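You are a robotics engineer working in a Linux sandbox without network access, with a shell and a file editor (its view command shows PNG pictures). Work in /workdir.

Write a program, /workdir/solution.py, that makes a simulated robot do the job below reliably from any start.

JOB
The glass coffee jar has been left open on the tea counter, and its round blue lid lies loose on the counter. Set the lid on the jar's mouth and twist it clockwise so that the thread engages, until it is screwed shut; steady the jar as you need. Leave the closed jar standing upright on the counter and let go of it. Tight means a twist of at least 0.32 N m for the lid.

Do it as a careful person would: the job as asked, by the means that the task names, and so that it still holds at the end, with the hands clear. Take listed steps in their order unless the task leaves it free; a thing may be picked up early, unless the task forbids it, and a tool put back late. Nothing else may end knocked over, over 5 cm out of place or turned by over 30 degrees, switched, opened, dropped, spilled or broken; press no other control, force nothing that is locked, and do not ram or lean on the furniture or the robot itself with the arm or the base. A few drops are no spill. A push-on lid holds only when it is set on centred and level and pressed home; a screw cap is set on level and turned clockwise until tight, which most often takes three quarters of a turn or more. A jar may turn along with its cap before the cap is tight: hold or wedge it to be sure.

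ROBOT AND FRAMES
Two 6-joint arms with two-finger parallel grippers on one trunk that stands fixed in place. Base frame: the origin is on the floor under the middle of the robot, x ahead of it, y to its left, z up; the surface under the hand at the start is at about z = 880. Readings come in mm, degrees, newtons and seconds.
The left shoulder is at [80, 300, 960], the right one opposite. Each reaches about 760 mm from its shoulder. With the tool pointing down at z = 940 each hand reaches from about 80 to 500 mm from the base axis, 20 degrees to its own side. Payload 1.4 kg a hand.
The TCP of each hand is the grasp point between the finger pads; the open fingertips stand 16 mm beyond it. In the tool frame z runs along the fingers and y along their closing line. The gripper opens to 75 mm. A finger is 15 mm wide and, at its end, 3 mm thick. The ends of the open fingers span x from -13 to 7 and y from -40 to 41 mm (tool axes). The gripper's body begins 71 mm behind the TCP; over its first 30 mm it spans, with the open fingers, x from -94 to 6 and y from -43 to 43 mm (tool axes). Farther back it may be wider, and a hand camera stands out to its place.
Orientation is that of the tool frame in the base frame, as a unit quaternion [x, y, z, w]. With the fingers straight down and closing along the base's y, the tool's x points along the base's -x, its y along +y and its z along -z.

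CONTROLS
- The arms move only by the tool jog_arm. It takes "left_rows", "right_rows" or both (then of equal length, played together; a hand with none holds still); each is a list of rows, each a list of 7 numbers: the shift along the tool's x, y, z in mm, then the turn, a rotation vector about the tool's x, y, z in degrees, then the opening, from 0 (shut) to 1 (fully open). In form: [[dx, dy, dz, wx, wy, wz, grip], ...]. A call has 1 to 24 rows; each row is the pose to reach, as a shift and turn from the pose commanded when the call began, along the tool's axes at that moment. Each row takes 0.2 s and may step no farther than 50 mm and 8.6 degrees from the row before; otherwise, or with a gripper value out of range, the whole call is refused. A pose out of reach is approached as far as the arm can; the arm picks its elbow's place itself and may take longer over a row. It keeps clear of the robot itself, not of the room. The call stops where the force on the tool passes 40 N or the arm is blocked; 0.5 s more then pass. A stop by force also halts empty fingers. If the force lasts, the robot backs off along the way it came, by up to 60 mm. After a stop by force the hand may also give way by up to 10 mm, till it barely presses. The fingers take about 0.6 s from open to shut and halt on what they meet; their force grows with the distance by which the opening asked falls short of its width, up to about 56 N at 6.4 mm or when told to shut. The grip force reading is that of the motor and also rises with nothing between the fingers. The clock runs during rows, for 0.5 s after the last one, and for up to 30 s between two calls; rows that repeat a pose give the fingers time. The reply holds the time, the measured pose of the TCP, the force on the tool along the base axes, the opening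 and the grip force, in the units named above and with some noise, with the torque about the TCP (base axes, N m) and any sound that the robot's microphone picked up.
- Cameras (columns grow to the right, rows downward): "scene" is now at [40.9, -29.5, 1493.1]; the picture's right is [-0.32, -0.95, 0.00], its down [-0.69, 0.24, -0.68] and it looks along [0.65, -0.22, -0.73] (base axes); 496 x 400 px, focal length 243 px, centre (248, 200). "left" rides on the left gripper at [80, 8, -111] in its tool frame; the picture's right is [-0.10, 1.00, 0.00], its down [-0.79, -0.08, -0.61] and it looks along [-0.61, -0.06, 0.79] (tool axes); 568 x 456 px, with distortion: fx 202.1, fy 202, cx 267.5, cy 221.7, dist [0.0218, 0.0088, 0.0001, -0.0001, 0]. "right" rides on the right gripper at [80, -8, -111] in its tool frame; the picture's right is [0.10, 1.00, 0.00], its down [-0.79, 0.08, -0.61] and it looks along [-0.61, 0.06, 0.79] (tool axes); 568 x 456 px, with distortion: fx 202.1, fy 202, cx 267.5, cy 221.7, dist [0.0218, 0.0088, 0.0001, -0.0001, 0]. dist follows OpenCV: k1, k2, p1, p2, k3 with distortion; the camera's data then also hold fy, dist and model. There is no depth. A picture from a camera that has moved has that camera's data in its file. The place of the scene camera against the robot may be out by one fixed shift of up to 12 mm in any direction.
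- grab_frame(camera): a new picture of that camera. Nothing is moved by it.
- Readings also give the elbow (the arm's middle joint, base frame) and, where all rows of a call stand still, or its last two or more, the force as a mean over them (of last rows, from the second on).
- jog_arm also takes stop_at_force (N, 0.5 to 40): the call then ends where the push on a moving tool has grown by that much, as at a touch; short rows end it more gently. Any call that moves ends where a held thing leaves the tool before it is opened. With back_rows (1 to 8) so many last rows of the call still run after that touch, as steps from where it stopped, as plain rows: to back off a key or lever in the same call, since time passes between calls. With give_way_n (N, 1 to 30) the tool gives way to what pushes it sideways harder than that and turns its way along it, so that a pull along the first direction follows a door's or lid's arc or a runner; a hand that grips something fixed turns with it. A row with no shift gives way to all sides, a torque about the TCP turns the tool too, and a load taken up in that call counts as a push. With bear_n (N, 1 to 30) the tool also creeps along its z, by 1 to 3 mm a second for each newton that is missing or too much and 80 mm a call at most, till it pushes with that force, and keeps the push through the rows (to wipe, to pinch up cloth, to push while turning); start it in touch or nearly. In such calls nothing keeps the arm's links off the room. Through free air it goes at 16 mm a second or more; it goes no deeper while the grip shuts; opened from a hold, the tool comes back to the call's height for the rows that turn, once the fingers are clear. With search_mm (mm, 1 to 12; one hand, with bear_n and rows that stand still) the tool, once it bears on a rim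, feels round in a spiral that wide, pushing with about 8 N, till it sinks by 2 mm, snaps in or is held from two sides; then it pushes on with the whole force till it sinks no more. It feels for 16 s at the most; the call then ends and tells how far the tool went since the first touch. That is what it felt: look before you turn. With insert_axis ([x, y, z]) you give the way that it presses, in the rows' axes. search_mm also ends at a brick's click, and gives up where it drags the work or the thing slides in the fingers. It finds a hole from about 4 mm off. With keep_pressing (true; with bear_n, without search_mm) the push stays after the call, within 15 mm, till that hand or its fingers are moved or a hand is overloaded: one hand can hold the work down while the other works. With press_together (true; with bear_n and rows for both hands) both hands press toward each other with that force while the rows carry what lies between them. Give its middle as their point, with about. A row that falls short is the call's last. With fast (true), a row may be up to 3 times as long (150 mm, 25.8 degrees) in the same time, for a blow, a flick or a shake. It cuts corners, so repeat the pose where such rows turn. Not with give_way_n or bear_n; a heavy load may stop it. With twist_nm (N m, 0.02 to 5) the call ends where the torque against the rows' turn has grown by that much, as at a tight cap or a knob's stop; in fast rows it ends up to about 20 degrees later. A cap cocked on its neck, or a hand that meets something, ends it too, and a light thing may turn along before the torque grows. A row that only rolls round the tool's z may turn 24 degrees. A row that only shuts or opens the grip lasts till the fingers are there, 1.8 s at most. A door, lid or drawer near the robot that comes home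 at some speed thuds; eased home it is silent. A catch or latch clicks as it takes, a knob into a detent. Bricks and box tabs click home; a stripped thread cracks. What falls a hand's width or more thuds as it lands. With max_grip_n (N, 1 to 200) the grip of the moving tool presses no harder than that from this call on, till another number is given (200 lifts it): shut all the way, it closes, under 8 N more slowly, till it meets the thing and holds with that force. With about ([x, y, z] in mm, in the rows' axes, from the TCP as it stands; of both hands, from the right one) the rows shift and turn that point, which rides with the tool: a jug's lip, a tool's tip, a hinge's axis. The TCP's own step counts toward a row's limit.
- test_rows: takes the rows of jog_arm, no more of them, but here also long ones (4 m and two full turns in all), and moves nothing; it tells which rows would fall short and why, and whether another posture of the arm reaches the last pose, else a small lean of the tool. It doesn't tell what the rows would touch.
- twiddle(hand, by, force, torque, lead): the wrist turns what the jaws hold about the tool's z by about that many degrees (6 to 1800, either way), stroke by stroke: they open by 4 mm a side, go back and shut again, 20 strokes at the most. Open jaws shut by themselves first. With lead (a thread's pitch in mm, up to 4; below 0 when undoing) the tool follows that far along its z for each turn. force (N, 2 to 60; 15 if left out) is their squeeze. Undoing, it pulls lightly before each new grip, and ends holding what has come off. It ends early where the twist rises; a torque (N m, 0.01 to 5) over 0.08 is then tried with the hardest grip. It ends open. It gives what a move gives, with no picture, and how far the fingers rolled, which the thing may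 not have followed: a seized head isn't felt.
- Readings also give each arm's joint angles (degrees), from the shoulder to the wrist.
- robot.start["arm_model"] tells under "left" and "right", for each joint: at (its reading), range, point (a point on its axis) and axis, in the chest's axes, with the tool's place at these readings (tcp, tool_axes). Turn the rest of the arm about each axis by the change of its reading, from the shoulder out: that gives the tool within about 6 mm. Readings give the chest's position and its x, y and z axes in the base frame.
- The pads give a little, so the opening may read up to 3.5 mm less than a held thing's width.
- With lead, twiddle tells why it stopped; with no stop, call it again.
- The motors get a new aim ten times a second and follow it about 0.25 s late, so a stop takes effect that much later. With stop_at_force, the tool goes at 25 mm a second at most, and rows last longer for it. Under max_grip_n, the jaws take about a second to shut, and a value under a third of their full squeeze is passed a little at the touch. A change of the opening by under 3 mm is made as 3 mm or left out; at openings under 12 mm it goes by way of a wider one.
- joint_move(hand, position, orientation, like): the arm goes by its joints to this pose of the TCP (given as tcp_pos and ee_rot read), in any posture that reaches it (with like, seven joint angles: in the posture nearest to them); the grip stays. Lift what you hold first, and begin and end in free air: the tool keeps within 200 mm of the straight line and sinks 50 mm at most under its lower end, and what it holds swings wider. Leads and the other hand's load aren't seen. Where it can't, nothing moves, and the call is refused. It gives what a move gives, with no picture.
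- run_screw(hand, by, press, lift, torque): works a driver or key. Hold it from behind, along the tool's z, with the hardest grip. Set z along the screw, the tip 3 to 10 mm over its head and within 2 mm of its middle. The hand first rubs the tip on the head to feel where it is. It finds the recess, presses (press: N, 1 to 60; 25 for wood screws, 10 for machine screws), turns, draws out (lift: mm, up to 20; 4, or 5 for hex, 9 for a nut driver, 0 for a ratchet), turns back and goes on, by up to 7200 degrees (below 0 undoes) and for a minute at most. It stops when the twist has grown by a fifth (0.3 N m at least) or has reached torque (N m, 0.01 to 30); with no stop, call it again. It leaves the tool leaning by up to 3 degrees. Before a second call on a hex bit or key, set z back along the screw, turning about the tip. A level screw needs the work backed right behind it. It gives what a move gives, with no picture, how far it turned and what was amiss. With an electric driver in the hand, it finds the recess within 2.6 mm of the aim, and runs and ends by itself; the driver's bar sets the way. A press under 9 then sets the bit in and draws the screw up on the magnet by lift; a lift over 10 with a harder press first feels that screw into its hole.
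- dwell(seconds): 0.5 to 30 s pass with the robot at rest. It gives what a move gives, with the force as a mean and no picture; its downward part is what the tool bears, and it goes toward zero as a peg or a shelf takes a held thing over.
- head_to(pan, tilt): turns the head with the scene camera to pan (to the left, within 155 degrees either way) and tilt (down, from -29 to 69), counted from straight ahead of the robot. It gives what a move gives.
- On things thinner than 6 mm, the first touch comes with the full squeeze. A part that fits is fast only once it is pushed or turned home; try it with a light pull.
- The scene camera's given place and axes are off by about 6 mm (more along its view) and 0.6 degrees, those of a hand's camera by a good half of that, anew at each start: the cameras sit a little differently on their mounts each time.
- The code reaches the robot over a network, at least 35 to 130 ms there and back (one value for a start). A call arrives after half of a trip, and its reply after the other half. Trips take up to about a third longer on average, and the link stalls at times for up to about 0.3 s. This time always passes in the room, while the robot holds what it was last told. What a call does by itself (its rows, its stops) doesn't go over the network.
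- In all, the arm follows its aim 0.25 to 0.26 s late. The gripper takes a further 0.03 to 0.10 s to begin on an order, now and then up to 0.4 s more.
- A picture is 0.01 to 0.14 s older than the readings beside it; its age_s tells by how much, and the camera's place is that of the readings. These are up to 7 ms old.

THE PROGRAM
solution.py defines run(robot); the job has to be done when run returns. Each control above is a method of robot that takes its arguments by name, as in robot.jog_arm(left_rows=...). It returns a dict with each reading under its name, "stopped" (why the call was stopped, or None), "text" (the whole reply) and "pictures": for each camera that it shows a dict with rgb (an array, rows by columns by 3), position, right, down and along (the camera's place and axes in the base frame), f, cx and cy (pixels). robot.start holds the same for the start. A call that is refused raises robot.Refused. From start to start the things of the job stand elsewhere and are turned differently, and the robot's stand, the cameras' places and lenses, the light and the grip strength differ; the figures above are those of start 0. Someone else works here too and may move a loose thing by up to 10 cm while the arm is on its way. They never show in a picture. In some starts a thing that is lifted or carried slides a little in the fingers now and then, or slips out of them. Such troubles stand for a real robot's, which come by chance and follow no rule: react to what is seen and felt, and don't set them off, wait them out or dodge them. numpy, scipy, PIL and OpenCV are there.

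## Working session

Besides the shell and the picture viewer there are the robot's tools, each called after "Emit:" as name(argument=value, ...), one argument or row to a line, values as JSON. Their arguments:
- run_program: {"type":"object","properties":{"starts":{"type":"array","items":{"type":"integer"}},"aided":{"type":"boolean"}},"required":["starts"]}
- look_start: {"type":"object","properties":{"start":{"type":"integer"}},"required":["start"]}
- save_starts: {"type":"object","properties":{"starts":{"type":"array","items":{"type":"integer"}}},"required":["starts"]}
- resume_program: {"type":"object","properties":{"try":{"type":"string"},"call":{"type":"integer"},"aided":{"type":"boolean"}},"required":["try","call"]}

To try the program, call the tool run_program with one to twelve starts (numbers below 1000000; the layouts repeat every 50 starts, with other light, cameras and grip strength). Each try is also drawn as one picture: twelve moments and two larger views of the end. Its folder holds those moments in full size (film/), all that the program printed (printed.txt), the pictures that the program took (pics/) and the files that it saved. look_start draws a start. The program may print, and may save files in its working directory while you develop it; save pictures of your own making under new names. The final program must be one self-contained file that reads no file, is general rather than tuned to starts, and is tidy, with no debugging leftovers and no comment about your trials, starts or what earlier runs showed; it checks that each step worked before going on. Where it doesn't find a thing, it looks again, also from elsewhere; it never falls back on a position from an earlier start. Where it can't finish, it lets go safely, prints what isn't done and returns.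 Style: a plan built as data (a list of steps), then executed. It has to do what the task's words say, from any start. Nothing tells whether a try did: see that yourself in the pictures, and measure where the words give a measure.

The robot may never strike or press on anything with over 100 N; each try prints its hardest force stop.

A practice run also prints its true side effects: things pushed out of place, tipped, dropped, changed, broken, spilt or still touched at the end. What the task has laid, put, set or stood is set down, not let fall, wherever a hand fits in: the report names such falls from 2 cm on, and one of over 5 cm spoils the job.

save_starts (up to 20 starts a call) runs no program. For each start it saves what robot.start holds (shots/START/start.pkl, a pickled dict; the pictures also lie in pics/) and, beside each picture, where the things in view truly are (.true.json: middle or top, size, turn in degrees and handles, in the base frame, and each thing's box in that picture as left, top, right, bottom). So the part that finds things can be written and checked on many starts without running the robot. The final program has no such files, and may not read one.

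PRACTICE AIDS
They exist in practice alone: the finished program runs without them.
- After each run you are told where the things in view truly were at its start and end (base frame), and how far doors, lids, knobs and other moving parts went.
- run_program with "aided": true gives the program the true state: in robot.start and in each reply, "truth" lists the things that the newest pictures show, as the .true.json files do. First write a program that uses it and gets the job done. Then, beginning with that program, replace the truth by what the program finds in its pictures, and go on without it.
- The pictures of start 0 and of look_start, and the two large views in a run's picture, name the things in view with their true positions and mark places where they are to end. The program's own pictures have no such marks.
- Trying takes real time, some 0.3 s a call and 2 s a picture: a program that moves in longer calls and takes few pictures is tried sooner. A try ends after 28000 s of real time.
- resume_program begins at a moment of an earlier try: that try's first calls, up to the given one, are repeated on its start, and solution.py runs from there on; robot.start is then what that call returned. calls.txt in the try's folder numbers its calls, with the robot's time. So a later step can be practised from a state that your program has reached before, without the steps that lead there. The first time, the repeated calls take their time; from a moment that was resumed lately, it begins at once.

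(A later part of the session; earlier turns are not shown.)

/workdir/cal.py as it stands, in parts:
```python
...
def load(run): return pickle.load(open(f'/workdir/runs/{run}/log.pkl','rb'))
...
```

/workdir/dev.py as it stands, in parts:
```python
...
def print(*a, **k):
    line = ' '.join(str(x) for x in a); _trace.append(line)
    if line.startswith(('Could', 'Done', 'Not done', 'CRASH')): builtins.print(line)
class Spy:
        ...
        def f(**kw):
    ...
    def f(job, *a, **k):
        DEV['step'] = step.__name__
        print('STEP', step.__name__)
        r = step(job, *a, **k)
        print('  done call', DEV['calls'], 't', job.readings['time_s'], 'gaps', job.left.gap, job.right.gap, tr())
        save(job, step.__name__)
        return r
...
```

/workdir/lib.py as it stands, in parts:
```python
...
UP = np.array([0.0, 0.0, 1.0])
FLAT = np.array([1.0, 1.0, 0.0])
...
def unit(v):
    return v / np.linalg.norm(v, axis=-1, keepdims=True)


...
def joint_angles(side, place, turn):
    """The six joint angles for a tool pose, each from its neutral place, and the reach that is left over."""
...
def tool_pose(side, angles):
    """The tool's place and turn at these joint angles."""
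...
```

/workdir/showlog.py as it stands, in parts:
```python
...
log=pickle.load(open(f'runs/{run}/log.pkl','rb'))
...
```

Emit:
run_program(
  starts=[17,19,28,29,30,31,32,34,35,36,37,38],
  aided=true,
)

```text
start 17: the program ran to its end; ended at 366 s after 253 calls; force stops 0; side effects: none; picture: runs/025_start17/film.png
truly, at the start (base frame, mm): coffee jar middle [574.0, -222.0, 961.0], turned -68.0 degrees; lid middle [618.0, 84.0, 893.0], turned 4.0 degrees; microwave door middle [538.0, -667.0, 1021.0], turned to 0.0 degrees (shut 0.0, open 100.0); kettle switch middle [717.0, 575.0, 918.0], turned to 0.0 degrees (shut 0.0, open 14.0); tea counter drawer 1 middle [726.0, -89.0, 710.0], slid to 0.0 (shut 0.0, open 391.0)
truly, at the end (base frame, mm): coffee jar middle [599.0, -227.0, 961.0], turned -68.0 degrees; lid middle [599.0, -227.0, 1034.0], turned 70.0 degrees; microwave door middle [538.0, -667.0, 1021.0], turned to 0.0 degrees (shut 0.0, open 100.0)
truly, parts that move: microwave door turns from 0 (shut) to 100 (open) degrees: 0 at the start, 0 to 0 on the way, 0 at the end; kettle switch turns from 0 (shut) to 14 (open) degrees: 0 at the start, 0 to 0 on the way, 0 at the end; tea counter drawer 1 slides from 0 (shut) to 391 (open) mm: 0 at the start, 0 to 0 on the way, 0 at the end; tea counter drawer 2 slides from 0 (shut) to 391 (open) mm: -0 at the start, -0 to -0 on the way, -0 at the end; kettle lid turns from 0 (shut) to 82 (open) degrees: -0 at the start, -0 to -0 on the way, -0 at the end
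Could not stand the jar between the hands: stopped in row 14 (right hand): the held thing left the tool; the commanded pose is now the measured one.
Could not stand the jar between the hands: stopped in row 6 (right hand): the held thing left the tool; the commanded pose is now the measured one.
Could not stand the jar between the hands: stopped in row 6 (right hand): the held thing left the tool; the commanded pose is now the measured one.
Done: the lid is screwed tight and the jar stands on the counter.

start 19: the program ran to its end; ended at 343 s after 233 calls; force stops 0; side effects: none; picture: runs/025_start19/film.png
truly, at the start (base frame, mm): coffee jar middle [573.0, -142.0, 961.0], turned 150.0 degrees; lid middle [597.0, 126.0, 893.0], turned 5.0 degrees; microwave door middle [527.0, -626.0, 1021.0], turned to 0.0 degrees (shut 0.0, open 100.0); kettle switch middle [691.0, 618.0, 918.0], turned to 0.0 degrees (shut 0.0, open 14.0); tea counter drawer 1 middle [707.0, -45.0, 710.0], slid to 0.0 (shut 0.0, open 391.0)
truly, at the end (base frame, mm): coffee jar middle [580.0, -141.0, 961.0], turned 156.0 degrees; lid middle [580.0, -141.0, 1034.0], turned 75.0 degrees; microwave door middle [527.0, -626.0, 1021.0], turned to 0.0 degrees (shut 0.0, open 100.0)
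truly, parts that move: microwave door turns from 0 (shut) to 100 (open) degrees: 0 at the start, 0 to 0 on the way, 0 at the end; kettle switch turns from 0 (shut) to 14 (open) degrees: 0 at the start, 0 to 0 on the way, 0 at the end; tea counter drawer 1 slides from 0 (shut) to 391 (open) mm: 0 at the start, 0 to 0 on the way, 0 at the end; tea counter drawer 2 slides from 0 (shut) to 391 (open) mm: -0 at the start, -0 to -0 on the way, -0 at the end; kettle lid turns from 0 (shut) to 82 (open) degrees: -0 at the start, -0 to -0 on the way, -0 at the end
Could not set the lid on the jar's mouth: it is not where it was seen before.
Could not put the jar back where it stood: stopped in row 11 (right hand): the held thing left the tool; the commanded pose is now the measured one.
Could not put the jar back where it stood: stopped in row 2 (right hand): the held thing left the tool; the commanded pose is now the measured one.
Done: the lid is screwed tight and the jar stands on the counter.

start 28: the program ran to its end; ended at 232 s after 162 calls; force stops 0; side effects: none; picture: runs/025_start28/film.png
truly, at the start (base frame, mm): coffee jar middle [550.0, -101.0, 961.0], turned -107.0 degrees; lid middle [597.0, 101.0, 893.0], turned -3.0 degrees; microwave door middle [431.0, -635.0, 1021.0], turned to 0.0 degrees (shut 0.0, open 100.0); tea counter drawer 1 middle [685.0, -83.0, 710.0], slid to 0.0 (shut 0.0, open 391.0)
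truly, at the end (base frame, mm): coffee jar middle [550.0, 64.0, 961.0], turned -94.0 degrees; microwave door middle [431.0, -635.0, 1021.0], turned to 0.0 degrees (shut 0.0, open 100.0); lid middle [550.0, 64.0, 1034.0], turned 84.0 degrees
truly, parts that move: microwave door turns from 0 (shut) to 100 (open) degrees: 0 at the start, 0 to 0 on the way, 0 at the end; tea counter drawer 1 slides from 0 (shut) to 391 (open) mm: 0 at the start, 0 to 0 on the way, 0 at the end; tea counter drawer 2 slides from 0 (shut) to 391 (open) mm: -0 at the start, -0 to -0 on the way, -0 at the end; kettle switch turns from 0 (shut) to 14 (open) degrees: 0 at the start, 0 to 0 on the way, 0 at the end
Could not stand the jar between the hands: stopped in row 6 (right hand): the held thing left the tool; the commanded pose is now the measured one.
Done: the lid is screwed tight and the jar stands on the counter.

start 29: the program ran to its end; ended at 287 s after 199 calls; force stops 0; side effects: none; picture: runs/025_start29/film.png
truly, at the start (base frame, mm): coffee jar middle [549.0, -243.0, 961.0], turned 39.0 degrees; lid middle [560.0, 65.0, 893.0], turned 3.0 degrees; kettle switch middle [668.0, 554.0, 918.0], turned to 0.0 degrees (shut 0.0, open 14.0); tea counter drawer 1 middle [665.0, -110.0, 710.0], slid to 0.0 (shut 0.0, open 391.0); microwave door middle [468.0, -685.0, 1021.0], turned to 0.0 degrees (shut 0.0, open 100.0)
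truly, at the end (base frame, mm): coffee jar middle [526.0, -145.0, 961.0], turned 46.0 degrees; lid middle [526.0, -145.0, 1034.0], turned 33.0 degrees; microwave door middle [468.0, -685.0, 1021.0], turned to 0.0 degrees (shut 0.0, open 100.0); kettle switch middle [668.0, 554.0, 918.0], turned to 0.0 degrees (shut 0.0, open 14.0)
truly, parts that move: kettle switch turns from 0 (shut) to 14 (open) degrees: 0 at the start, 0 to 0 on the way, 0 at the end; tea counter drawer 1 slides from 0 (shut) to 391 (open) mm: 0 at the start, 0 to 0 on the way, 0 at the end; microwave door turns from 0 (shut) to 100 (open) degrees: 0 at the start, 0 to 0 on the way, 0 at the end; tea counter drawer 2 slides from 0 (shut) to 391 (open) mm: -0 at the start, -0 to -0 on the way, -0 at the end
Could not put the jar back where it stood: stopped in row 7 (right hand): the held thing left the tool; the commanded pose is now the measured one.
Could not put the jar back where it stood: stopped in row 2 (right hand): the held thing left the tool; the commanded pose is now the measured one.
Could not put the jar back where it stood: stopped in row 17 (right hand): the held thing left the tool; the commanded pose is now the measured one.
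Done: the lid is screwed tight and the jar stands on the counter.

start 30: the program ran to its end; ended at 230 s after 169 calls; force stops 0; side effects: none; picture: runs/025_start30/film.png
truly, at the start (base frame, mm): coffee jar middle [528.0, -141.0, 961.0], turned -64.0 degrees; lid middle [573.0, 88.0, 893.0], turned -4.0 degrees; microwave door middle [389.0, -644.0, 1021.0], turned to 0.0 degrees (shut 0.0, open 100.0); tea counter drawer 1 middle [656.0, -98.0, 710.0], slid to 0.0 (shut 0.0, open 391.0); kettle switch middle [740.0, 560.0, 918.0], turned to 0.0 degrees (shut 0.0, open 14.0); kitchen sponge middle [845.0, -312.0, 900.0]
truly, at the end (base frame, mm): coffee jar middle [532.0, 36.0, 961.0], turned -47.0 degrees; microwave door middle [389.0, -644.0, 1021.0], turned to 0.0 degrees (shut 0.0, open 100.0); lid middle [532.0, 36.0, 1034.0], turned 82.0 degrees; microwave turntable middle [553.0, -665.0, 928.0], turned to 0.0 degrees (shut 0.0, open 90.0)
truly, parts that move: microwave door turns from 0 (shut) to 100 (open) degrees: 0 at the start, 0 to 0 on the way, 0 at the end; tea counter drawer 1 slides from 0 (shut) to 391 (open) mm: 0 at the start, 0 to 0 on the way, 0 at the end; kettle switch turns from 0 (shut) to 14 (open) degrees: 0 at the start, 0 to 0 on the way, 0 at the end; tea counter drawer 2 slides from 0 (shut) to 391 (open) mm: -0 at the start, -0 to -0 on the way, -0 at the end; microwave turntable turns from 0 (shut) to 90 (open) degrees: 0 at the start, 0 to 0 on the way, 0 at the end
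Could not stand the jar between the hands: stopped in row 1 (right hand): the held thing left the tool; the commanded pose is now the measured one.
Done: the lid is screwed tight and the jar stands on the counter.

start 31: the program ran to its end; ended at 241 s after 172 calls; force stops 0; side effects: none; picture: runs/025_start31/film.png
truly, at the start (base frame, mm): coffee jar middle [548.0, -144.0, 961.0], turned -121.0 degrees; lid middle [595.0, 46.0, 893.0], turned -4.0 degrees; tea counter drawer 1 middle [677.0, -141.0, 710.0], slid to 0.0 (shut 0.0, open 391.0); microwave door middle [407.0, -686.0, 1021.0], turned to 0.0 degrees (shut 0.0, open 100.0); kettle switch middle [765.0, 517.0, 918.0], turned to 0.0 degrees (shut 0.0, open 14.0)
truly, at the end (base frame, mm): coffee jar middle [552.0, -46.0, 961.0], turned -114.0 degrees; microwave door middle [407.0, -686.0, 1021.0], turned to 0.0 degrees (shut 0.0, open 100.0); lid middle [552.0, -46.0, 1034.0], turned 61.0 degrees
truly, parts that move: tea counter drawer 1 slides from 0 (shut) to 391 (open) mm: 0 at the start, 0 to 0 on the way, 0 at the end; microwave door turns from 0 (shut) to 100 (open) degrees: 0 at the start, 0 to 0 on the way, 0 at the end; kettle switch turns from 0 (shut) to 14 (open) degrees: 0 at the start, 0 to 0 on the way, 0 at the end; tea counter drawer 2 slides from 0 (shut) to 391 (open) mm: -0 at the start, -0 to -0 on the way, -0 at the end; kettle lid turns from 0 (shut) to 82 (open) degrees: -0 at the start, -0 to -0 on the way, -0 at the end
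Could not put the jar back where it stood: stopped in row 14 (right hand): the held thing left the tool; the commanded pose is now the measured one.
Done: the lid is screwed tight and the jar stands on the counter.

start 32: the program ran to its end; ended at 216 s after 147 calls; force stops 0; side effects: none; picture: runs/025_start32/film.png
truly, at the start (base frame, mm): coffee jar middle [595.0, -58.0, 961.0], turned -62.0 degrees; lid middle [617.0, 78.0, 893.0], turned -1.0 degrees; microwave door middle [470.0, -663.0, 1021.0], turned to 0.0 degrees (shut 0.0, open 100.0); tea counter drawer 1 middle [709.0, -103.0, 710.0], slid to 0.0 (shut 0.0, open 391.0); kettle switch middle [760.0, 558.0, 918.0], turned to 0.0 degrees (shut 0.0, open 14.0)
truly, at the end (base frame, mm): coffee jar middle [590.0, 81.0, 961.0], turned -56.0 degrees; microwave door middle [470.0, -663.0, 1021.0], turned to 0.0 degrees (shut 0.0, open 100.0); lid middle [590.0, 81.0, 1034.0], turned 94.0 degrees
truly, parts that move: microwave door turns from 0 (shut) to 100 (open) degrees: 0 at the start, 0 to 0 on the way, 0 at the end; tea counter drawer 1 slides from 0 (shut) to 391 (open) mm: 0 at the start, 0 to 0 on the way, 0 at the end; kettle switch turns from 0 (shut) to 14 (open) degrees: 0 at the start, 0 to 0 on the way, 0 at the end; tea counter drawer 2 slides from 0 (shut) to 391 (open) mm: -0 at the start, -0 to -0 on the way, -0 at the end
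Done: the lid is screwed tight and the jar stands on the counter.

start 34: the program ran to its end; ended at 223 s after 146 calls; force stops 0; side effects: none; picture: runs/025_start34/film.png
truly, at the start (base frame, mm): coffee jar middle [561.0, -192.0, 961.0], turned 29.0 degrees; tea counter drawer 1 middle [702.0, -193.0, 710.0], slid to 0.0 (shut 0.0, open 391.0); lid middle [626.0, -4.0, 893.0], turned -6.0 degrees; kettle switch middle [810.0, 461.0, 918.0], turned to 0.0 degrees (shut 0.0, open 14.0)
truly, at the end (base frame, mm): coffee jar middle [574.0, -195.0, 961.0], turned 27.0 degrees; lid middle [574.0, -195.0, 1034.0], turned 68.0 degrees; microwave door middle [416.0, -730.0, 1021.0], turned to 0.0 degrees (shut 0.0, open 100.0)
truly, parts that move: tea counter drawer 1 slides from 0 (shut) to 391 (open) mm: 0 at the start, 0 to 0 on the way, 0 at the end; kettle switch turns from 0 (shut) to 14 (open) degrees: 0 at the start, 0 to 0 on the way, 0 at the end; microwave door turns from 0 (shut) to 100 (open) degrees: 0 at the start, 0 to 0 on the way, 0 at the end; tea counter drawer 2 slides from 0 (shut) to 391 (open) mm: -0 at the start, -0 to -0 on the way, -0 at the end; kettle lid turns from 0 (shut) to 82 (open) degrees: -0 at the start, -0 to -0 on the way, -0 at the end
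Done: the lid is screwed tight and the jar stands on the counter.

start 35: the program ran to its end; ended at 198 s after 131 calls; force stops 0; side effects: none; picture: runs/025_start35/film.png
truly, at the start (base frame, mm): coffee jar middle [585.0, -44.0, 961.0], turned 112.0 degrees; lid middle [618.0, 85.0, 893.0], turned 4.0 degrees; microwave door middle [544.0, -667.0, 1021.0], turned to 0.0 degrees (shut 0.0, open 100.0); kettle switch middle [714.0, 576.0, 918.0], turned to 0.0 degrees (shut 0.0, open 14.0); tea counter drawer 1 middle [727.0, -87.0, 710.0], slid to 0.0 (shut 0.0, open 391.0)
truly, at the end (base frame, mm): coffee jar middle [574.0, 128.0, 961.0], turned 124.0 degrees; lid middle [574.0, 128.0, 1034.0], turned 101.0 degrees; microwave door middle [544.0, -667.0, 1021.0], turned to 0.0 degrees (shut 0.0, open 100.0)
truly, parts that move: microwave door turns from 0 (shut) to 100 (open) degrees: 0 at the start, 0 to 0 on the way, 0 at the end; kettle switch turns from 0 (shut) to 14 (open) degrees: 0 at the start, 0 to 0 on the way, 0 at the end; tea counter drawer 1 slides from 0 (shut) to 391 (open) mm: 0 at the start, 0 to 0 on the way, 0 at the end; tea counter drawer 2 slides from 0 (shut) to 391 (open) mm: -0 at the start, -0 to -0 on the way, -0 at the end; kettle lid turns from 0 (shut) to 82 (open) degrees: -0 at the start, -0 to -0 on the way, -0 at the end
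Done: the lid is screwed tight and the jar stands on the counter.

start 36: the program ran to its end; ended at 180 s after 126 calls; force stops 0; side effects: none; picture: runs/025_start36/film.png
truly, at the start (base frame, mm): coffee jar middle [484.0, -130.0, 961.0], turned -94.0 degrees; lid middle [568.0, 73.0, 893.0], turned -5.0 degrees; tea counter drawer 1 middle [648.0, -115.0, 710.0], slid to 0.0 (shut 0.0, open 391.0); microwave door middle [374.0, -657.0, 1021.0], turned to 0.0 degrees (shut 0.0, open 100.0); kettle switch middle [742.0, 542.0, 918.0], turned to 0.0 degrees (shut 0.0, open 14.0); kitchen sponge middle [835.0, -331.0, 900.0]
truly, at the end (base frame, mm): coffee jar middle [524.0, 34.0, 961.0], turned -83.0 degrees; microwave door middle [374.0, -657.0, 1021.0], turned to 0.0 degrees (shut 0.0, open 100.0); lid middle [524.0, 34.0, 1034.0], turned 82.0 degrees; microwave turntable middle [538.0, -680.0, 928.0], turned to 0.0 degrees (shut 0.0, open 90.0)
truly, parts that move: tea counter drawer 1 slides from 0 (shut) to 391 (open) mm: 0 at the start, 0 to 0 on the way, 0 at the end; microwave door turns from 0 (shut) to 100 (open) degrees: 0 at the start, 0 to 0 on the way, 0 at the end; kettle switch turns from 0 (shut) to 14 (open) degrees: 0 at the start, 0 to 0 on the way, 0 at the end; tea counter drawer 2 slides from 0 (shut) to 391 (open) mm: -0 at the start, -0 to -0 on the way, -0 at the end; microwave turntable turns from 0 (shut) to 90 (open) degrees: 0 at the start, 0 to 0 on the way, 0 at the end
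Done: the lid is screwed tight and the jar stands on the counter.

start 37: the program ran to its end; ended at 217 s after 151 calls; force stops 0; side effects: none; picture: runs/025_start37/film.png
truly, at the start (base frame, mm): coffee jar middle [548.0, -157.0, 961.0], turned 162.0 degrees; lid middle [645.0, 60.0, 893.0], turned -6.0 degrees; microwave door middle [433.0, -666.0, 1021.0], turned to 0.0 degrees (shut 0.0, open 100.0); tea counter drawer 1 middle [720.0, -130.0, 710.0], slid to 0.0 (shut 0.0, open 391.0)
truly, at the end (base frame, mm): coffee jar middle [581.0, -163.0, 961.0], turned 162.0 degrees; lid middle [581.0, -163.0, 1034.0], turned 70.0 degrees; microwave door middle [433.0, -666.0, 1021.0], turned to 0.0 degrees (shut 0.0, open 100.0)
truly, parts that move: microwave door turns from 0 (shut) to 100 (open) degrees: 0 at the start, 0 to 0 on the way, 0 at the end; tea counter drawer 1 slides from 0 (shut) to 391 (open) mm: 0 at the start, 0 to 0 on the way, 0 at the end; tea counter drawer 2 slides from 0 (shut) to 391 (open) mm: -0 at the start, -0 to -0 on the way, -0 at the end; kettle switch turns from 0 (shut) to 14 (open) degrees: 0 at the start, 0 to 0 on the way, 0 at the end
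Done: the lid is screwed tight and the jar stands on the counter.

start 38: the program ran to its end; ended at 191 s after 134 calls; force stops 0; side effects: none; picture: runs/025_start38/film.png
truly, at the start (base frame, mm): coffee jar middle [565.0, -37.0, 961.0], turned -52.0 degrees; lid middle [592.0, 129.0, 893.0], turned 6.0 degrees; microwave door middle [543.0, -624.0, 1021.0], turned to 0.0 degrees (shut 0.0, open 100.0); kettle switch middle [671.0, 624.0, 918.0], turned to 0.0 degrees (shut 0.0, open 14.0); tea counter drawer 1 middle [707.0, -39.0, 710.0], slid to 0.0 (shut 0.0, open 391.0)
truly, at the end (base frame, mm): coffee jar middle [554.0, 98.0, 961.0], turned -43.0 degrees; lid middle [554.0, 98.0, 1034.0], turned 91.0 degrees; microwave door middle [543.0, -624.0, 1021.0], turned to 0.0 degrees (shut 0.0, open 100.0)
truly, parts that move: microwave door turns from 0 (shut) to 100 (open) degrees: 0 at the start, 0 to 0 on the way, 0 at the end; kettle switch turns from 0 (shut) to 14 (open) degrees: 0 at the start, 0 to 0 on the way, 0 at the end; tea counter drawer 1 slides from 0 (shut) to 391 (open) mm: 0 at the start, 0 to 0 on the way, 0 at the end; tea counter drawer 2 slides from 0 (shut) to 391 (open) mm: -0 at the start, -0 to -0 on the way, -0 at the end
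Done: the lid is screwed tight and the jar stands on the counter.
```

```bash
cd /workdir && python3 summ.py 025 | grep -v "held thing" | cut -c1-170; cat > slides.py <<'E'
from cal import *
import glob,sys
for d in sorted([d for a in sys.argv[1:] for d in glob.glob(f'runs/{a}*')]):
    M=pickle.load(open(d+'/moves.pkl','rb')); out=[]
    for side,name in(('right','coffee jar'),('left','lid')):
        prev=None
        for m in M:
            rd=m['rd']; gap=rd[side+'_finger_gap']
            if m['side']!=side or not m['truth']: continue
            R=Rot.from_quat(rd[side+'_ee_rot']); t=m['truth'][name]
            a=unit(R.apply(UP)*FLAT); rel=np.array([a,np.cross(UP,a),UP])@(np.array(t['centre'])-rd[side+'_tcp_pos'])
            if prev is not None and m['step'] not in('screw_lid',) and gap<68 and (np.linalg.norm(rel-prev[0])>4.5 or gap<20):
                out.append('%s %s call %d %s tilt %d gap %.0f->%.0f'%(name[-3:],m['step'],m['call'],'OUT' if gap<20 else (rel-prev[0]).round(),t['tilt'],prev[1],gap))
            prev=(rel,gap) if 50<gap<68 else None
    if out: print(d[5:],'; '.join(out))
E
python3 slides.py 020 021 022 024 025 | cut -c1-420
```

```text
025_start17 OK t364 waist 74.1 pushed 1 looks 3 hooks 1 gapend 74.1 Tmax 0.48 seatz 1037 turned 265 (max 266) tilt 1 q tnJ 0.28 tlL 0.90 twJ 0.43 slL 0.70 slJ 0.24
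025_start19 OK t341 waist 73.9 pushed 2 looks 6 hooks 1 gapend 73.7 Tmax 0.50 seatz 1037 turned 264 (max 265) tilt 1 q tnJ 0.37 tlL 0.90 twJ 0.43 slL 0.70 slJ 0.13
       Could not set the lid on the jar's mouth: it is not where it was seen before.
025_start28 OK t230 waist 74.4 pushed 2 looks 3 hooks 1 gapend 74.1 Tmax 0.49 seatz 1039 turned 267 (max 267) tilt 1 q tnJ 0.57 tlL 0.88 twJ 0.39 slL 0.94 slJ 0.26
025_start29 OK t286 waist 73.3 pushed 1 looks 3 hooks 1 gapend 73.3 Tmax 0.55 seatz 1046 turned 296 (max 298) tilt 1 q tnJ 0.47 tlL 0.98 twJ 0.40 slL 0.98 slJ 0.30
025_start30 OK t228 waist 74.1 pushed 1 looks 6 hooks 1 gapend 73.1 Tmax 0.60 seatz 1037 turned 265 (max 265) tilt 1 q tnJ 0.48 tlL 0.82 twJ 0.42 slL 0.90 slJ 0.26
025_start31 OK t239 waist 74.1 pushed 6 looks 7 hooks 2 gapend 73.7 Tmax 0.56 seatz 1038 turned 284 (max 285) tilt 1 q tnJ 0.40 tlL 0.84 twJ 0.44 slL 0.80 slJ 0.21
025_start32 OK t214 waist 74.4 pushed 9 looks 6 hooks 1 gapend 74.1 Tmax 0.49 seatz 1037 turned 264 (max 264) tilt 0 q tnJ 0.45 tlL 0.84 twJ 0.35 slL 0.92 slJ 0.28
025_start34 OK t222 waist 73.8 pushed 1 looks 3 hooks 1 gapend 73.8 Tmax 0.56 seatz 1036 turned 264 (max 265) tilt 1 q tnJ 0.50 tlL 1.00 twJ 0.50 slL 0.76 slJ 0.22
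025_start35 OK t197 waist 74.2 pushed 3 looks 3 hooks 1 gapend 73.8 Tmax 0.55 seatz 1041 turned 266 (max 266) tilt 1 q tnJ 0.45 tlL 0.90 twJ 0.36 slL 0.88 slJ 0.35
025_start36 OK t179 waist 73.6 pushed 1 looks 3 hooks 1 gapend 72.6 Tmax 0.49 seatz 1037 turned 265 (max 265) tilt 1 q tnJ 0.54 tlL 0.86 twJ 0.40 slL 1.00 slJ 0.39
025_start37 OK t215 waist 73.3 pushed 3 looks 6 hooks 1 gapend 72.6 Tmax 0.54 seatz 1037 turned 261 (max 262) tilt 1 q tnJ 0.37 tlL 0.96 twJ 0.43 slL 0.54 slJ 0.22
025_start38 OK t190 waist 73.4 pushed 1 looks 6 hooks 1 gapend 72.4 Tmax 0.52 seatz 1037 turned 269 (max 269) tilt 1 q tnJ 0.52 tlL 0.86 twJ 0.43 slL 0.98 slJ 0.27
020_start0 jar bring_jar call 33 [-1. -3. -4.] tilt 0 gap 59->59; lid take_lid call 32 [ 0. -6.  1.] tilt 0 gap 64->64
020_start1 jar make_room_for_lid call 15 [-1.  2. -4.] tilt 0 gap 57->57; jar bring_jar call 33 [-1. -5. -2.] tilt 0 gap 57->57; lid seat_lid call 50 [0. 5. 0.] tilt 0 gap 64->64
020_start2 jar bring_jar call 29 OUT tilt 0 gap 59->0; jar bring_jar call 67 OUT tilt 0 gap 59->0; jar bring_jar call 104 [ 1. -4. -4.] tilt 0 gap 58->58; lid seat_lid call 126 [ 2.  3. -3.] tilt 11 gap 64->64
020_start3 jar make_room_for_lid call 17 OUT tilt 0 gap 59->0
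021_start11 jar bring_jar call 29 OUT tilt 0 gap 59->0; jar bring_jar call 66 [ 2. -3. -4.] tilt 1 gap 59->59
021_start12 jar make_room_for_lid call 15 [-3. -3. -3.] tilt 2 gap 58->58
021_start13 jar bring_jar call 33 [ 1. -1. -9.] tilt 1 gap 57->57
021_start14 jar bring_jar call 28 OUT tilt 0 gap 58->0; jar bring_jar call 64 OUT tilt 0 gap 58->0
021_start4 jar bring_jar call 28 [-1. -7. -3.] tilt 1 gap 59->59; lid seat_lid call 52 [ 2.  3. -2.] tilt 12 gap 64->64
021_start5 jar bring_jar call 28 [ 4. -1. -4.] tilt 1 gap 58->58
021_start7 lid seat_lid call 50 [ 4. -0. -4.] tilt 17 gap 63->63
021_start9 jar bring_jar call 29 [ 5.  7. -3.] tilt 1 gap 59->59
022_start16 jar make_room_for_lid call 15 [-3.  2. -3.] tilt 1 gap 58->58; jar bring_jar call 33 [-0. -5. -2.] tilt 0 gap 58->58; lid take_lid call 31 [-2.  5.  1.] tilt 0 gap 64->64
022_start17 jar bring_jar call 28 [ 2.  3. -5.] tilt 1 gap 57->57
022_start19 jar bring_jar call 27 [-2.  2. -4.] tilt 1 gap 57->57; jar bring_jar call 28 OUT tilt 0 gap 57->0; lid take_lid call 26 [ 1. -6.  2.] tilt 1 gap 64->64
022_start21 jar make_room_for_lid call 15 [ -6.  -1. -10.] tilt 0 gap 59->60; jar make_room_for_lid call 16 OUT tilt 0 gap 60->0
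022_start23 jar bring_jar call 29 [-1.  3. -4.] tilt 1 gap 59->59; jar bring_jar call 30 [-0. -4. -2.] tilt 0 gap 59->59
022_start24 jar make_room_for_lid call 15 [-2.  3. -4.] tilt 1 gap 58->58
022_start25 jar bring_jar call 27 [-2.  3. -3.] tilt 1 gap 59->59; lid seat_lid call 46 [1. 5. 1.] tilt 1 gap 63->63
022_start26 lid take_lid call 26 [ 0. -7.  1.] tilt 0 gap 64->64
022_start27 lid take_lid call 33 [-1.  5.  1.] tilt 0 gap 63->63
024_start33 jar bring_jar call 27 [-2.  3. -4.] tilt 2 gap 58->58; jar bring_jar call 30 [ 1. -4. -2.] tilt 1 gap 58->58; jar put_jar_back call 129 [-3. -1. -4.] tilt 1 gap 64->64; jar put_jar_back call 132 [0. 2. 5.] tilt 0 gap 64->64
025_start17 jar bring_jar call 28 OUT tilt 0 gap 57->0; jar bring_jar call 65 OUT tilt 0 gap 57->0; jar bring_jar call 98 [-2.  3. -4.] tilt 2 gap 57->57; jar bring_jar call 101 OUT tilt 0 gap 57->0; jar bring_jar call 137 [ 3.  2. -6.] tilt 1 gap 58->57; jar put_jar_back call 240 [-2.  3. -4.] tilt 1 gap 64->64; jar put_jar_back call 244 [-2. -5.  4.] tilt 1 gap 64->64; lid seat_lid call 154 [-4.  3.  2.] tilt 4 gap
025_start19 jar bring_jar call 27 [-2.  2. -4.] tilt 1 gap 57->57; jar bring_jar call 30 [ -2. -11.  -3.] tilt 1 gap 57->57; jar bring_jar call 86 [-1.  1. -5.] tilt 1 gap 57->57; jar put_jar_back call 193 [-2.  2. -4.] tilt 1 gap 64->64; jar put_jar_back call 194 OUT tilt 0 gap 64->0; jar put_jar_back call 215 [-2.  2. -5.] tilt 1 gap 64->64; jar put_jar_back call 216 [1. 6. 2.] tilt 1 gap 64->64; jar put_jar_back c
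025_start28 jar bring_jar call 30 OUT tilt 0 gap 58->0
025_start29 jar put_jar_back call 139 OUT tilt 0 gap 63->0; jar put_jar_back call 161 OUT tilt 0 gap 64->0; jar put_jar_back call 183 OUT tilt 0 gap 64->0; lid take_lid call 26 [ 2. -8.  2.] tilt 1 gap 63->63; lid seat_lid call 54 [ 5. -1. -3.] tilt 12 gap 63->63; lid seat_lid call 58 [-4. -1.  3.] tilt 1 gap 63->63
025_start30 jar bring_jar call 28 [-11.  -2. -37.] tilt 0 gap 58->59; jar bring_jar call 29 OUT tilt 0 gap 59->0
025_start31 jar put_jar_back call 156 OUT tilt 0 gap 65->0; lid take_lid call 26 [  3. -10.   2.] tilt 1 gap 65->64; lid seat_lid call 46 [-5. -0.  2.] tilt 0 gap 64->64; lid seat_lid call 47 [ 6. 14. -3.] tilt 0 gap 64->64; lid seat_lid call 49 [-5. -3.  1.] tilt 1 gap 64->64; lid seat_lid call 55 [12.  5. -6.] tilt 11 gap 64->64; lid seat_lid call 59 [-13.  -1.   7.] tilt 3 gap 64->63; lid seat_lid call 63 [ 3.  3.
025_start34 jar bring_jar call 30 [ 3.  3. -2.] tilt 1 gap 58->58; lid take_lid call 27 [ 2. -5.  3.] tilt 0 gap 64->64
025_start37 jar bring_jar call 29 [ 0. -7. -2.] tilt 0 gap 59->59; jar put_jar_back call 139 [-3.  2. -5.] tilt 1 gap 64->63; jar put_jar_back call 142 [1. 6. 3.] tilt 1 gap 63->63; lid take_lid call 27 [ 3. -7. -0.] tilt 0 gap 65->65; lid seat_lid call 46 [-1.  5.  1.] tilt 0 gap 65->65; lid seat_lid call 60 [ 5. -2. -2.] tilt 11 gap 65->65; lid seat_lid call 64 [-4. -2.  2.] tilt 3 gap 64->64
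025_start38 jar bring_jar call 27 [-2.  3. -3.] tilt 1 gap 58->58
```

```bash
cd /workdir && sed -n '/STEP seat_lid/,/STEP screw/p' runs/025_start31/trace.txt | sed 's/Mz.*jar/jar/' | cut -c1-150; sed -n '/STEP seat_lid/,/STEP let_go/p' runs/025_start19/trace.txt | head -14| sed 's/Mz.*jar/jar/' | cut -c1-150; cat showlog.py
```

```text
STEP seat_lid
   mv 46 l 9 F p0.0 [ 570.3  187.2 1090.2] h-25 err [-0.7  1.4  2.6] 0.6 jar [562, 58, 962] y-102 t0 lid [598, 188, 1078] y-1 t0
   mv 47 l 7 F p0.0 [ 510.6   79.  1086.3] h-26 err [-1.6 -1.2 -1.3] 0.4 jar [562, 58, 961] y-102 t0 lid [548, 82, 1072] y-2 t0
   fit 7 left 50 [ 513.9   77.1 1068.    -0.7   -0.1] q 0.96 off [ 8.9 -0.2 -0.8] jar [562, 58, 961] y-102 t0 lid [548, 82, 1072] y-2 t0
   fit 7 left 141 [528.   53.3 889.5] q 0.34 off [ 8.9 -0.2 -0.8] jar [562, 58, 961] y-102 t0 lid [548, 82, 1072] y-2 t0
   mv 49 l 5 F p0.0 [ 527.    53.2 1084.8] h-28 err [ 1.6 -0.8  1.7] 0.5 jar [562, 58, 961] y-102 t0 lid [558, 55, 1071] y-4 t1
   fit 8 left 50 [ 529.2   51.4 1065.6   -0.5    0.2] q 1.00 off [ 8.9 -0.1 -0.8] jar [562, 58, 961] y-102 t0 lid [558, 55, 1071] y-4 t1
   fit 8 left 141 [532.5  55.2 888.5] q 0.29 off [ 8.9 -0.1 -0.8] jar [562, 58, 961] y-102 t0 lid [558, 55, 1071] y-4 t1
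   mv 51 l 1 F p0.0 [ 530.6   57.4 1082.6] h-27 err [-0.2  0.9  0.4] 0.3 jar [562, 58, 962] y-102 t0 lid [560, 56, 1068] y-4 t1
   fit 9 left 50 [ 532.1   55.4 1063.5   -0.9    0. ] q 0.96 off [ 9.  -0.4 -0.6] jar [562, 58, 961] y-102 t0 lid [560, 56, 1068] y-4 t1
   fit 9 left 141 [533.6  57.8 888.6] q 0.26 off [ 9.  -0.4 -0.6] jar [562, 58, 961] y-102 t0 lid [560, 56, 1068] y-4 t1
   mv 53 l 1 F p0.0 [ 531.4   60.  1081.6] h-27 err [-0.6  0.7 -0.5] 0.2 jar [562, 58, 961] y-102 t0 lid [561, 59, 1068] y-3 t1
   fit 10 left 50 [ 533.6   58.5 1062.8   -0.5   -0. ] q 0.98 off [ 9.  -0.4 -0.6] jar [562, 58, 961] y-102 t0 lid [561, 59, 1068] y-3 t1
   fit 10 left 141 [533.6  58.  888.8] q 0.21 off [ 9.  -0.4 -0.6] jar [562, 58, 961] y-102 t0 lid [561, 59, 1068] y-3 t1
   mv 55 l 10 F p0.0 [ 523.5   64.6 1079.7] h-27 err [-0.3  0.9  0.1] 0.2 jar [562, 58, 961] y-102 t0 lid [560, 66, 1065] y-3 t11
   mv 56 l 5 c p0.0 [ 522.9   62.  1074.9] h-27 err [ 0.3 -1.7  5.4] 0.9 jar [563, 57, 962] y-102 t0 lid [560, 65, 1060] y-3 t12
   mv 57 l 3 c p1.5 [ 523.    62.3 1071.8] h-27 err [ 0.3 -1.3  3.2] 0.8 jar [563, 57, 961] y-102 t0 lid [560, 65, 1060] y-3 t12
   mv 58 l 4 c p1.5 [ 525.2   61.2 1071.6] h-28 err [-4.3 -1.4  6. ] 0.5 jar [564, 55, 962] y-102 t0 lid [562, 63, 1060] y-3 t12
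   mv 59 l 10 c p1.5 [ 532.7   60.  1067.3] h-27 err [0.1 1.  2.8] 0.7 jar [564, 55, 961] y-102 t0 lid [563, 64, 1058] y-2 t3
   mv 60 l 3 c p2.0 [ 533.5   58.  1066.5] h-27 err [ 2.8 -0.4  6. ] 1.5 jar [564, 55, 962] y-102 t0 lid [565, 63, 1057] y-2 t3
   mv 61 l 5 F p0.0 [ 531.6   57.4 1083.1] h-27 err [ 1.3 -1.8  0.5] 0.4 jar [564, 55, 962] y-102 t0 lid [560, 60, 1073] y-2 t4
   fit 11 left 50 [ 531.5   57.2 1067.9    2.3   -0.1] q 0.82 off [ 9.  -0.2 -0.8] jar [564, 55, 962] y-102 t0 lid [560, 60, 1073] y-2 t4
   fit 11 left 141 [535.8  51.9 887.9] q 0.32 off [ 9.  -0.2 -0.8] jar [564, 55, 962] y-102 t0 lid [560, 60, 1073] y-2 t4
   mv 63 l 2 F p0.0 [ 534.2   52.5 1074.2] h-27 err [-1.  -0.8 -3.4] 0.5 jar [564, 55, 961] y-102 t0 lid [566, 56, 1062] y-2 t2
   fit 12 left 50 [ 534.5   51.8 1059.     1.9    0. ] q 0.80 off [ 9.  -0.2 -0.8] jar [564, 55, 961] y-102 t0 lid [566, 56, 1062] y-2 t2
   fit 12 left 141 [533.1  51.1 889.6] q 0.30 off [ 9.  -0.2 -0.8] jar [564, 55, 961] y-102 t0 lid [566, 56, 1062] y-2 t2
   mv 65 l 1 F p0.0 [ 533.3   52.1 1078.2] h-28 err [ 0.3  0.5 -1. ] 0.3 jar [564, 55, 961] y-102 t0 lid [565, 56, 1066] y-2 t2
   fit 13 left 50 [ 534.    51.2 1063.1    2.7    0.3] q 0.80 off [ 9.  -0.  -0.8] jar [564, 55, 961] y-102 t0 lid [565, 56, 1066] y-2 t2
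   fit 13 left 141 [532.5  51.1 889.6] q 0.26 off [ 9.  -0.  -0.8] jar [564, 55, 961] y-102 t0 lid [565, 56, 1066] y-2 t2
   mv 67 l 11 F p0.0 [ 523.2   55.9 1080.3] h-28 err [-1.2 -0.8  3.3] 0.3 jar [564, 55, 961] y-102 t0 lid [557, 58, 1068] y-3 t11
   mv 68 l 6 c p0.0 [ 525.1   55.9 1070.1] h-28 err [0.5 0.2 3.2] 0.3 jar [564, 55, 961] y-102 t0 lid [559, 58, 1060] y-3 t12
   mv 69 l 2 c p1.5 [ 525.5   55.  1063.9] h-28 err [ 1.3 -0.5 -2. ] 0.2 jar [564, 55, 961] y-102 t0 lid [560, 58, 1054] y-2 t11
   mv 70 l 3 c p1.5 [ 528.7   52.5 1056.7] h-28 err [-1.7 -1.2 -6.3] 1.2 jar [564, 55, 962] y-102 t0 lid [563, 56, 1047] y-3 t10
   mv 71 l 9 c p1.5 [ 532.3   52.9 1051.9] h-28 err [-0.8  0.8 -9.6] 1.4 jar [564, 55, 962] y-102 t0 lid [564, 56, 1042] y-3 t2
   mv 72 l 3 c p2.0 [ 531.3   52.5 1048.8] h-28 err [-0.5 -0.  -8.7] 1.5 jar [564, 56, 962] y-102 t0 lid [564, 56, 1038] y-3 t2
  done call 72 t 95.3 gaps 63.2 74.0 jar [564, 56, 962] y-102 t0 lid [564, 56, 1038] y-3 t2
STEP screw_lid
STEP seat_lid
   mv 47 l 10 F p0.0 [ 530.1  249.9 1089.9] h-21 err [2.  0.4 0.1] 0.6 jar [559, 119, 961] y177 t0 lid [537, 257, 1083] y5 t5
   mv 48 l 7 F p0.0 [ 485.4  136.9 1090.5] h-21 err [-2.  -0.3  0.7] 0.2 jar [559, 119, 961] y177 t0 lid [492, 143, 1082] y4 t4
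   fit 7 left 50 [ 485.3  136.6 1069.6    0.4   -0.6] q 0.78 off [ 2.6 -0.7 -3.1] jar [559, 119, 961] y177 t0 lid [492, 143, 1082] y4 t4
   fit 7 left 141 [501.  123.7 903.3] q 0.16 off [ 2.6 -0.7 -3.1] jar [559, 119, 961] y177 t0 lid [492, 143, 1082] y4 t4
   mv 50 l 4 F p0.0 [ 500.9  121.8 1099. ] h-23 err [ 1.  -1.9 -0.4] 0.6 jar [559, 119, 961] y177 t0 lid [508, 128, 1091] y3 t5
   fit 8 left 50 [ 501.   122.4 1079.    -2.5   -0.4] q 0.70 off [ 2.7 -0.5 -3.2] jar [559, 119, 961] y177 t0 lid [508, 128, 1091] y3 t5
   fit 8 left 141 [505.4 122.8 905.1] q 0.13 off [ 2.7 -0.5 -3.2] jar [559, 119, 961] y177 t0 lid [508, 128, 1091] y3 t5
Could not set the lid on the jar's mouth: it is not where it was seen before.
STEP let_go
STEP seat_lid
   mv 104 l 10 F p0.0 [ 524.2  248.2 1090.5] h-21 err [-0.5  0.6  1.1] 0.3 jar [555, 115, 962] y180 t0 lid [531, 254, 1084] y3 t0
   mv 105 l 7 F p0.0 [ 484.3  133.1 1088.8] h-21 err [ 0.7 -0.4 -0.6] 0.4 jar [555, 115, 961] y180 t0 lid [492, 140, 1081] y2 t1
   fit 16 left 50 [ 484.9  133.8 1071.    -0.7   -0.2] q 0.90 off [ 2.6 -0.6 -3.2] jar [555, 115, 961] y180 t0 lid [492, 140, 1081] y2 t1
import sys,pickle,cv2,numpy as np
# showlog.py run out cols scale idx...   (draws fits; hand pictures flipped)
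run,out,cols,sc=sys.argv[1],sys.argv[2],int(sys.argv[3]),float(sys.argv[4])
log=pickle.load(open(f'runs/{run}/log.pkl','rb'))
idx=[int(a) for a in sys.argv[5:]] or range(len(log))
ims=[]
for i in idx:
    e=log[i]; im=cv2.resize(np.ascontiguousarray(e['pic']['rgb'][...,::-1]),None,fx=sc,fy=sc,interpolation=cv2.INTER_CUBIC if sc>1 else cv2.INTER_AREA)
    for f in e['fits']:
        for p,o,w in zip(f['px'],f['o'],f['w']):
            cv2.circle(im,(int((p[0]+.5)*sc),int((p[1]+.5)*sc)),1,(0,255,0) if w>.4 and abs(o)<1.2 else (0,0,255),-1)
    im=im[::-1,::-1].copy()
    cv2.putText(im,f"{i} {e['side']} {e['step']}",(3,14),0,0.5,(0,255,255),1); ims.append(im)
H,W=ims[0].shape[:2]; rows=(len(ims)+cols-1)//cols
m=np.zeros((rows*H,cols*W,3),np.uint8)
for k,i in enumerate(ims): m[k//cols*H:k//cols*H+H,k%cols*W:k%cols*W+W]=i
cv2.imwrite(out,m)
```

```bash
cd /workdir && cat > t20.py <<'E'
from cal import *
import glob
rows=[]
seen=set()
for d in sorted(glob.glob('runs/02[01245]_start*'))[::-1]:
    s=int(d.split('start')[1])
    if s in seen: continue
    seen.add(s)
    G=pickle.load(open(d+'/log.pkl','rb'))
    for step,name,n in(('take_lid','lid',50),('take_waist','coffee jar',141),('take_neck','coffee jar',141),('seat_lid','lid',50)):
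        es=[e for e in G if e['step']==step and e['fits']]
        if not es: continue
        e=es[-1]; f=[f for f in e['fits'] if len(f['px'])==n][-1]; t=e['truth'][name]
        true=np.array(t['centre'])-(13 if name=='lid' else 81.3)*UP
        R=Rot.from_quat(e['turn']); tcp_true=e['tcp']+true-f['values'][:3]
        ang=joint_angles(e['side'],e['tcp'],R)[0]; rp,rR=tool_pose(e['side'],ang-e['offsets'])
        rows.append((s,step,e['side'],e['offsets'][3:],R.inv().apply(tcp_true-rp),R.inv().apply(e['tcp']-rp),ang,tcp_true-rp))
pickle.dump(rows,open('my/rows.pkl','wb'))
for r in sorted([r for r in rows if r[1] in('take_lid','take_waist')],key=lambda r:r[3][0]):
    if abs(r[3][0])>2.5 or abs(r[3][1])>2.5: print(r[0],r[1][5:],r[3],'true',r[4],'model',r[5])
E
python3 t20.py
```

```text
6 waist [-6.8  1.   3.4] true [-28.8  13.  -19.3] model [-27.7   6.9   6.9]
9 waist [-6.6 -0.2 -2.8] true [-27.7  14.  -17.7] model [-27.3  -2.2   6.6]
27 lid [-4.9  0.4 -2. ] true [ -7.1 -10.8 -16.4] model [-20.4   0.1   4.6]
12 waist [-4.7  0.7  1.6] true [-14.9   9.5 -18.5] model [-19.3   4.3   4.4]
28 waist [-4.6 -0.3  0.9] true [-20.5   9.9 -14. ] model [-18.4   1.3   4. ]
20 waist [-3.8 -0.7 -2.7] true [-19.9  10.7  -7.6] model [-15.6  -3.5   3.4]
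16 lid [-3.7 -0.4  0.2] true [ -4.7  -4.3 -12.1] model [-15.4  -0.9   3.3]
13 lid [-3.5  0.4  2.5] true [ -4.9  -5.2 -10.8] model [-14.5   2.9   3.1]
5 waist [-3.1 -0.7  2.2] true [-13.1   7.9 -11.2] model [-12.6   0.4   2.6]
9 lid [-2.8  1.8  1.7] true [ -3.6  -5.  -10.4] model [-11.5   6.7   2.5]
27 waist [-2.6 -0.1  2. ] true [-8.3  4.3 -9.4] model [-10.3   2.1   2.1]
8 waist [-2.6  2.7  5.8] true [-8.2  4.  -7.1] model [-10.   13.2   2.5]
28 lid [-2.6 -0.3 -2.3] true [ -1.6  -1.1 -10.9] model [-10.8  -2.7   2.2]
20 lid [-0.7  2.6  0.6] true [ 1.3 -0.1 -5.8] model [-2.8  8.1  0.7]
19 lid [ 2.5 -0.7 -3.7] true [8.5 0.2 1.6] model [10.7 -4.5 -1.7]
2 lid [ 2.6  1.3 -2.2] true [ 7.9 -0.4  1.3] model [10.9  1.9 -1.7]
36 waist [ 2.8 -1.5 -0. ] true [12.2 -3.3  6.4] model [10.8 -5.1 -1.6]
23 waist [3.1 0.8 0.4] true [16.4 -3.4  9.1] model [12.4  1.9 -1.9]
25 lid [3.1 0.5 2.6] true [9.8 1.6 3.5] model [13.   3.5 -2. ]
4 waist [ 3.3 -0.6 -0.1] true [22.  -7.3  7.4] model [13.6 -2.7 -2. ]
7 lid [ 3.4  1.3 -1.7] true [10.4  2.5  5. ] model [14.2  2.6 -2.1]
16 waist [ 3.5  1.5 -2. ] true [21.6 -6.4 10.7] model [14.   2.1 -2.1]
14 waist [ 3.6 -0.6  4. ] true [20.4 -6.5  6.6] model [14.8  0.6 -2.2]
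0 lid [3.8 0.5 3.1] true [11.6  6.3  6.1] model [16.2  4.1 -2.4]
37 lid [ 4.2 -0.9  0.5] true [16.8  7.5  6.3] model [17.8 -1.9 -2.6]
1 waist [ 4.5  1.6 -3.1] true [ 24.9 -10.7  13.5] model [18.2  1.4 -2.6]
29 lid [ 4.9  0.2 -0.5] true [16.4  8.9  9. ] model [20.5  0.9 -2.9]
37 waist [ 5.5 -0.4 -3.4] true [ 30.  -10.9  16.2] model [22.1 -4.9 -2.9]
19 waist [ 6.1  0.9 -2.9] true [ 28.2 -14.4  17.1] model [24.9 -0.5 -3.2]
31 lid [ 9.1 -0.3 -0.5] true [29.4 15.9 19.1] model [38.7 -0.8 -3.9]
```

```bash
cd /workdir && cat > t21.py <<'E'
from cal import *
from scipy.optimize import least_squares
rows=pickle.load(open('my/rows.pkl','rb'))
Q0={}
for s in range(40):
    st=pickle.load(open(f'shots/{s}/start.pkl','rb'))
    for side in('left','right'): Q0[s,side]=joint_angles(side,np.array(st[side+'_tcp_pos']),Rot.from_quat(st[side+'_ee_rot']))[0]
def res(p):
    out=[]
    for s,step,side,off,_,_,ang,true in rows:
        q=ang-np.r_[0,0,0,off]
        d=np.r_[0,p[0]*off[0],p[1]*off[0],(1-p[0]-p[1])*off[0],off[1],off[2]]
        disp=lambda q: tool_pose(side,q+d)[0]-tool_pose(side,q)[0]
        out.append(true-(disp(q)-p[2]*disp(Q0[s,side])))
    return np.array(out)
for p in([0,0,0],[0,0,1],[1/3,1/3,1]):
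    r=res(p); print(p,'rms',np.sqrt((r**2).mean(0)),'max',np.abs(r).max(0))
p=least_squares(lambda p:res(p).ravel(),[.2,.2,1],loss='soft_l1',f_scale=3).x; r=res(p); print(np.round(p,2).tolist(),'rms',np.sqrt((r**2).mean(0)),'max',np.abs(r).max(0))
for st in('take_lid','take_waist','take_neck','seat_lid'):
    k=[x[1]==st for x in rows]; print(st,r[k].mean(0),r[k].std(0))
E
python3 t21.py
```

```text
[0, 0, 0] rms [11.7  4.9  2.7] max [31.  12.6 10.1]
[0, 0, 1] rms [4.8 2.2 2.1] max [15.7  7.6  7.6]
[0.3333333333333333, 0.3333333333333333, 1] rms [5.5 2.9 2.2] max [17.4 11.6  7.8]
[-0.12, -0.02, 0.91] rms [4.6 2.2 2.1] max [15.7  7.2  7.6]
take_lid [-5.1  1.5  0.5] [1.7 2.3 1.1]
take_waist [-2.   0.  -2.1] [4.1 2.2 2.5]
take_neck [-3.1 -0.6 -1.3] [2.8 1.7 1.5]
seat_lid [-3.8 -0.1  0.1] [2.1 2.1 1.1]
```

```bash
cd /workdir && python3 - <<'E'
import pickle
for r in('025_start37','025_start17'):
    G=pickle.load(open(f'runs/{r}/log.pkl','rb'))
    print(r,[(i,e['step'][5:],[round(float(f['share']),2) for f in e['fits']]) for i,e in enumerate(G) if e['step'] in('seat_lid','take_neck')])
E
python3 showlog.py 025_start37 my/a.png 3 1 7 8 14
```

```text
025_start37 [(0, 'neck', [0.64]), (1, 'neck', [0.43]), (7, 'lid', [0.78, 0.35]), (8, 'lid', [0.82, 0.23]), (9, 'lid', [0.56, 0.22]), (10, 'lid', [0.58, 0.23]), (11, 'lid', [0.54, 0.24]), (12, 'lid', [0.54, 0.24]), (13, 'neck', [0.48]), (14, 'neck', [0.37])]
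025_start17 [(0, 'neck', [0.4]), (1, 'neck', [0.34]), (5, 'neck', [0.56]), (6, 'neck', [0.36]), (10, 'neck', [0.55]), (11, 'neck', [0.45]), (15, 'neck', [0.57]), (16, 'neck', [0.45]), (22, 'lid', [0.7, 0.35]), (23, 'lid', [0.92, 0.3]), (24, 'lid', [0.7, 0.24]), (25, 'neck', [0.4]), (26, 'neck', [0.28])]
```

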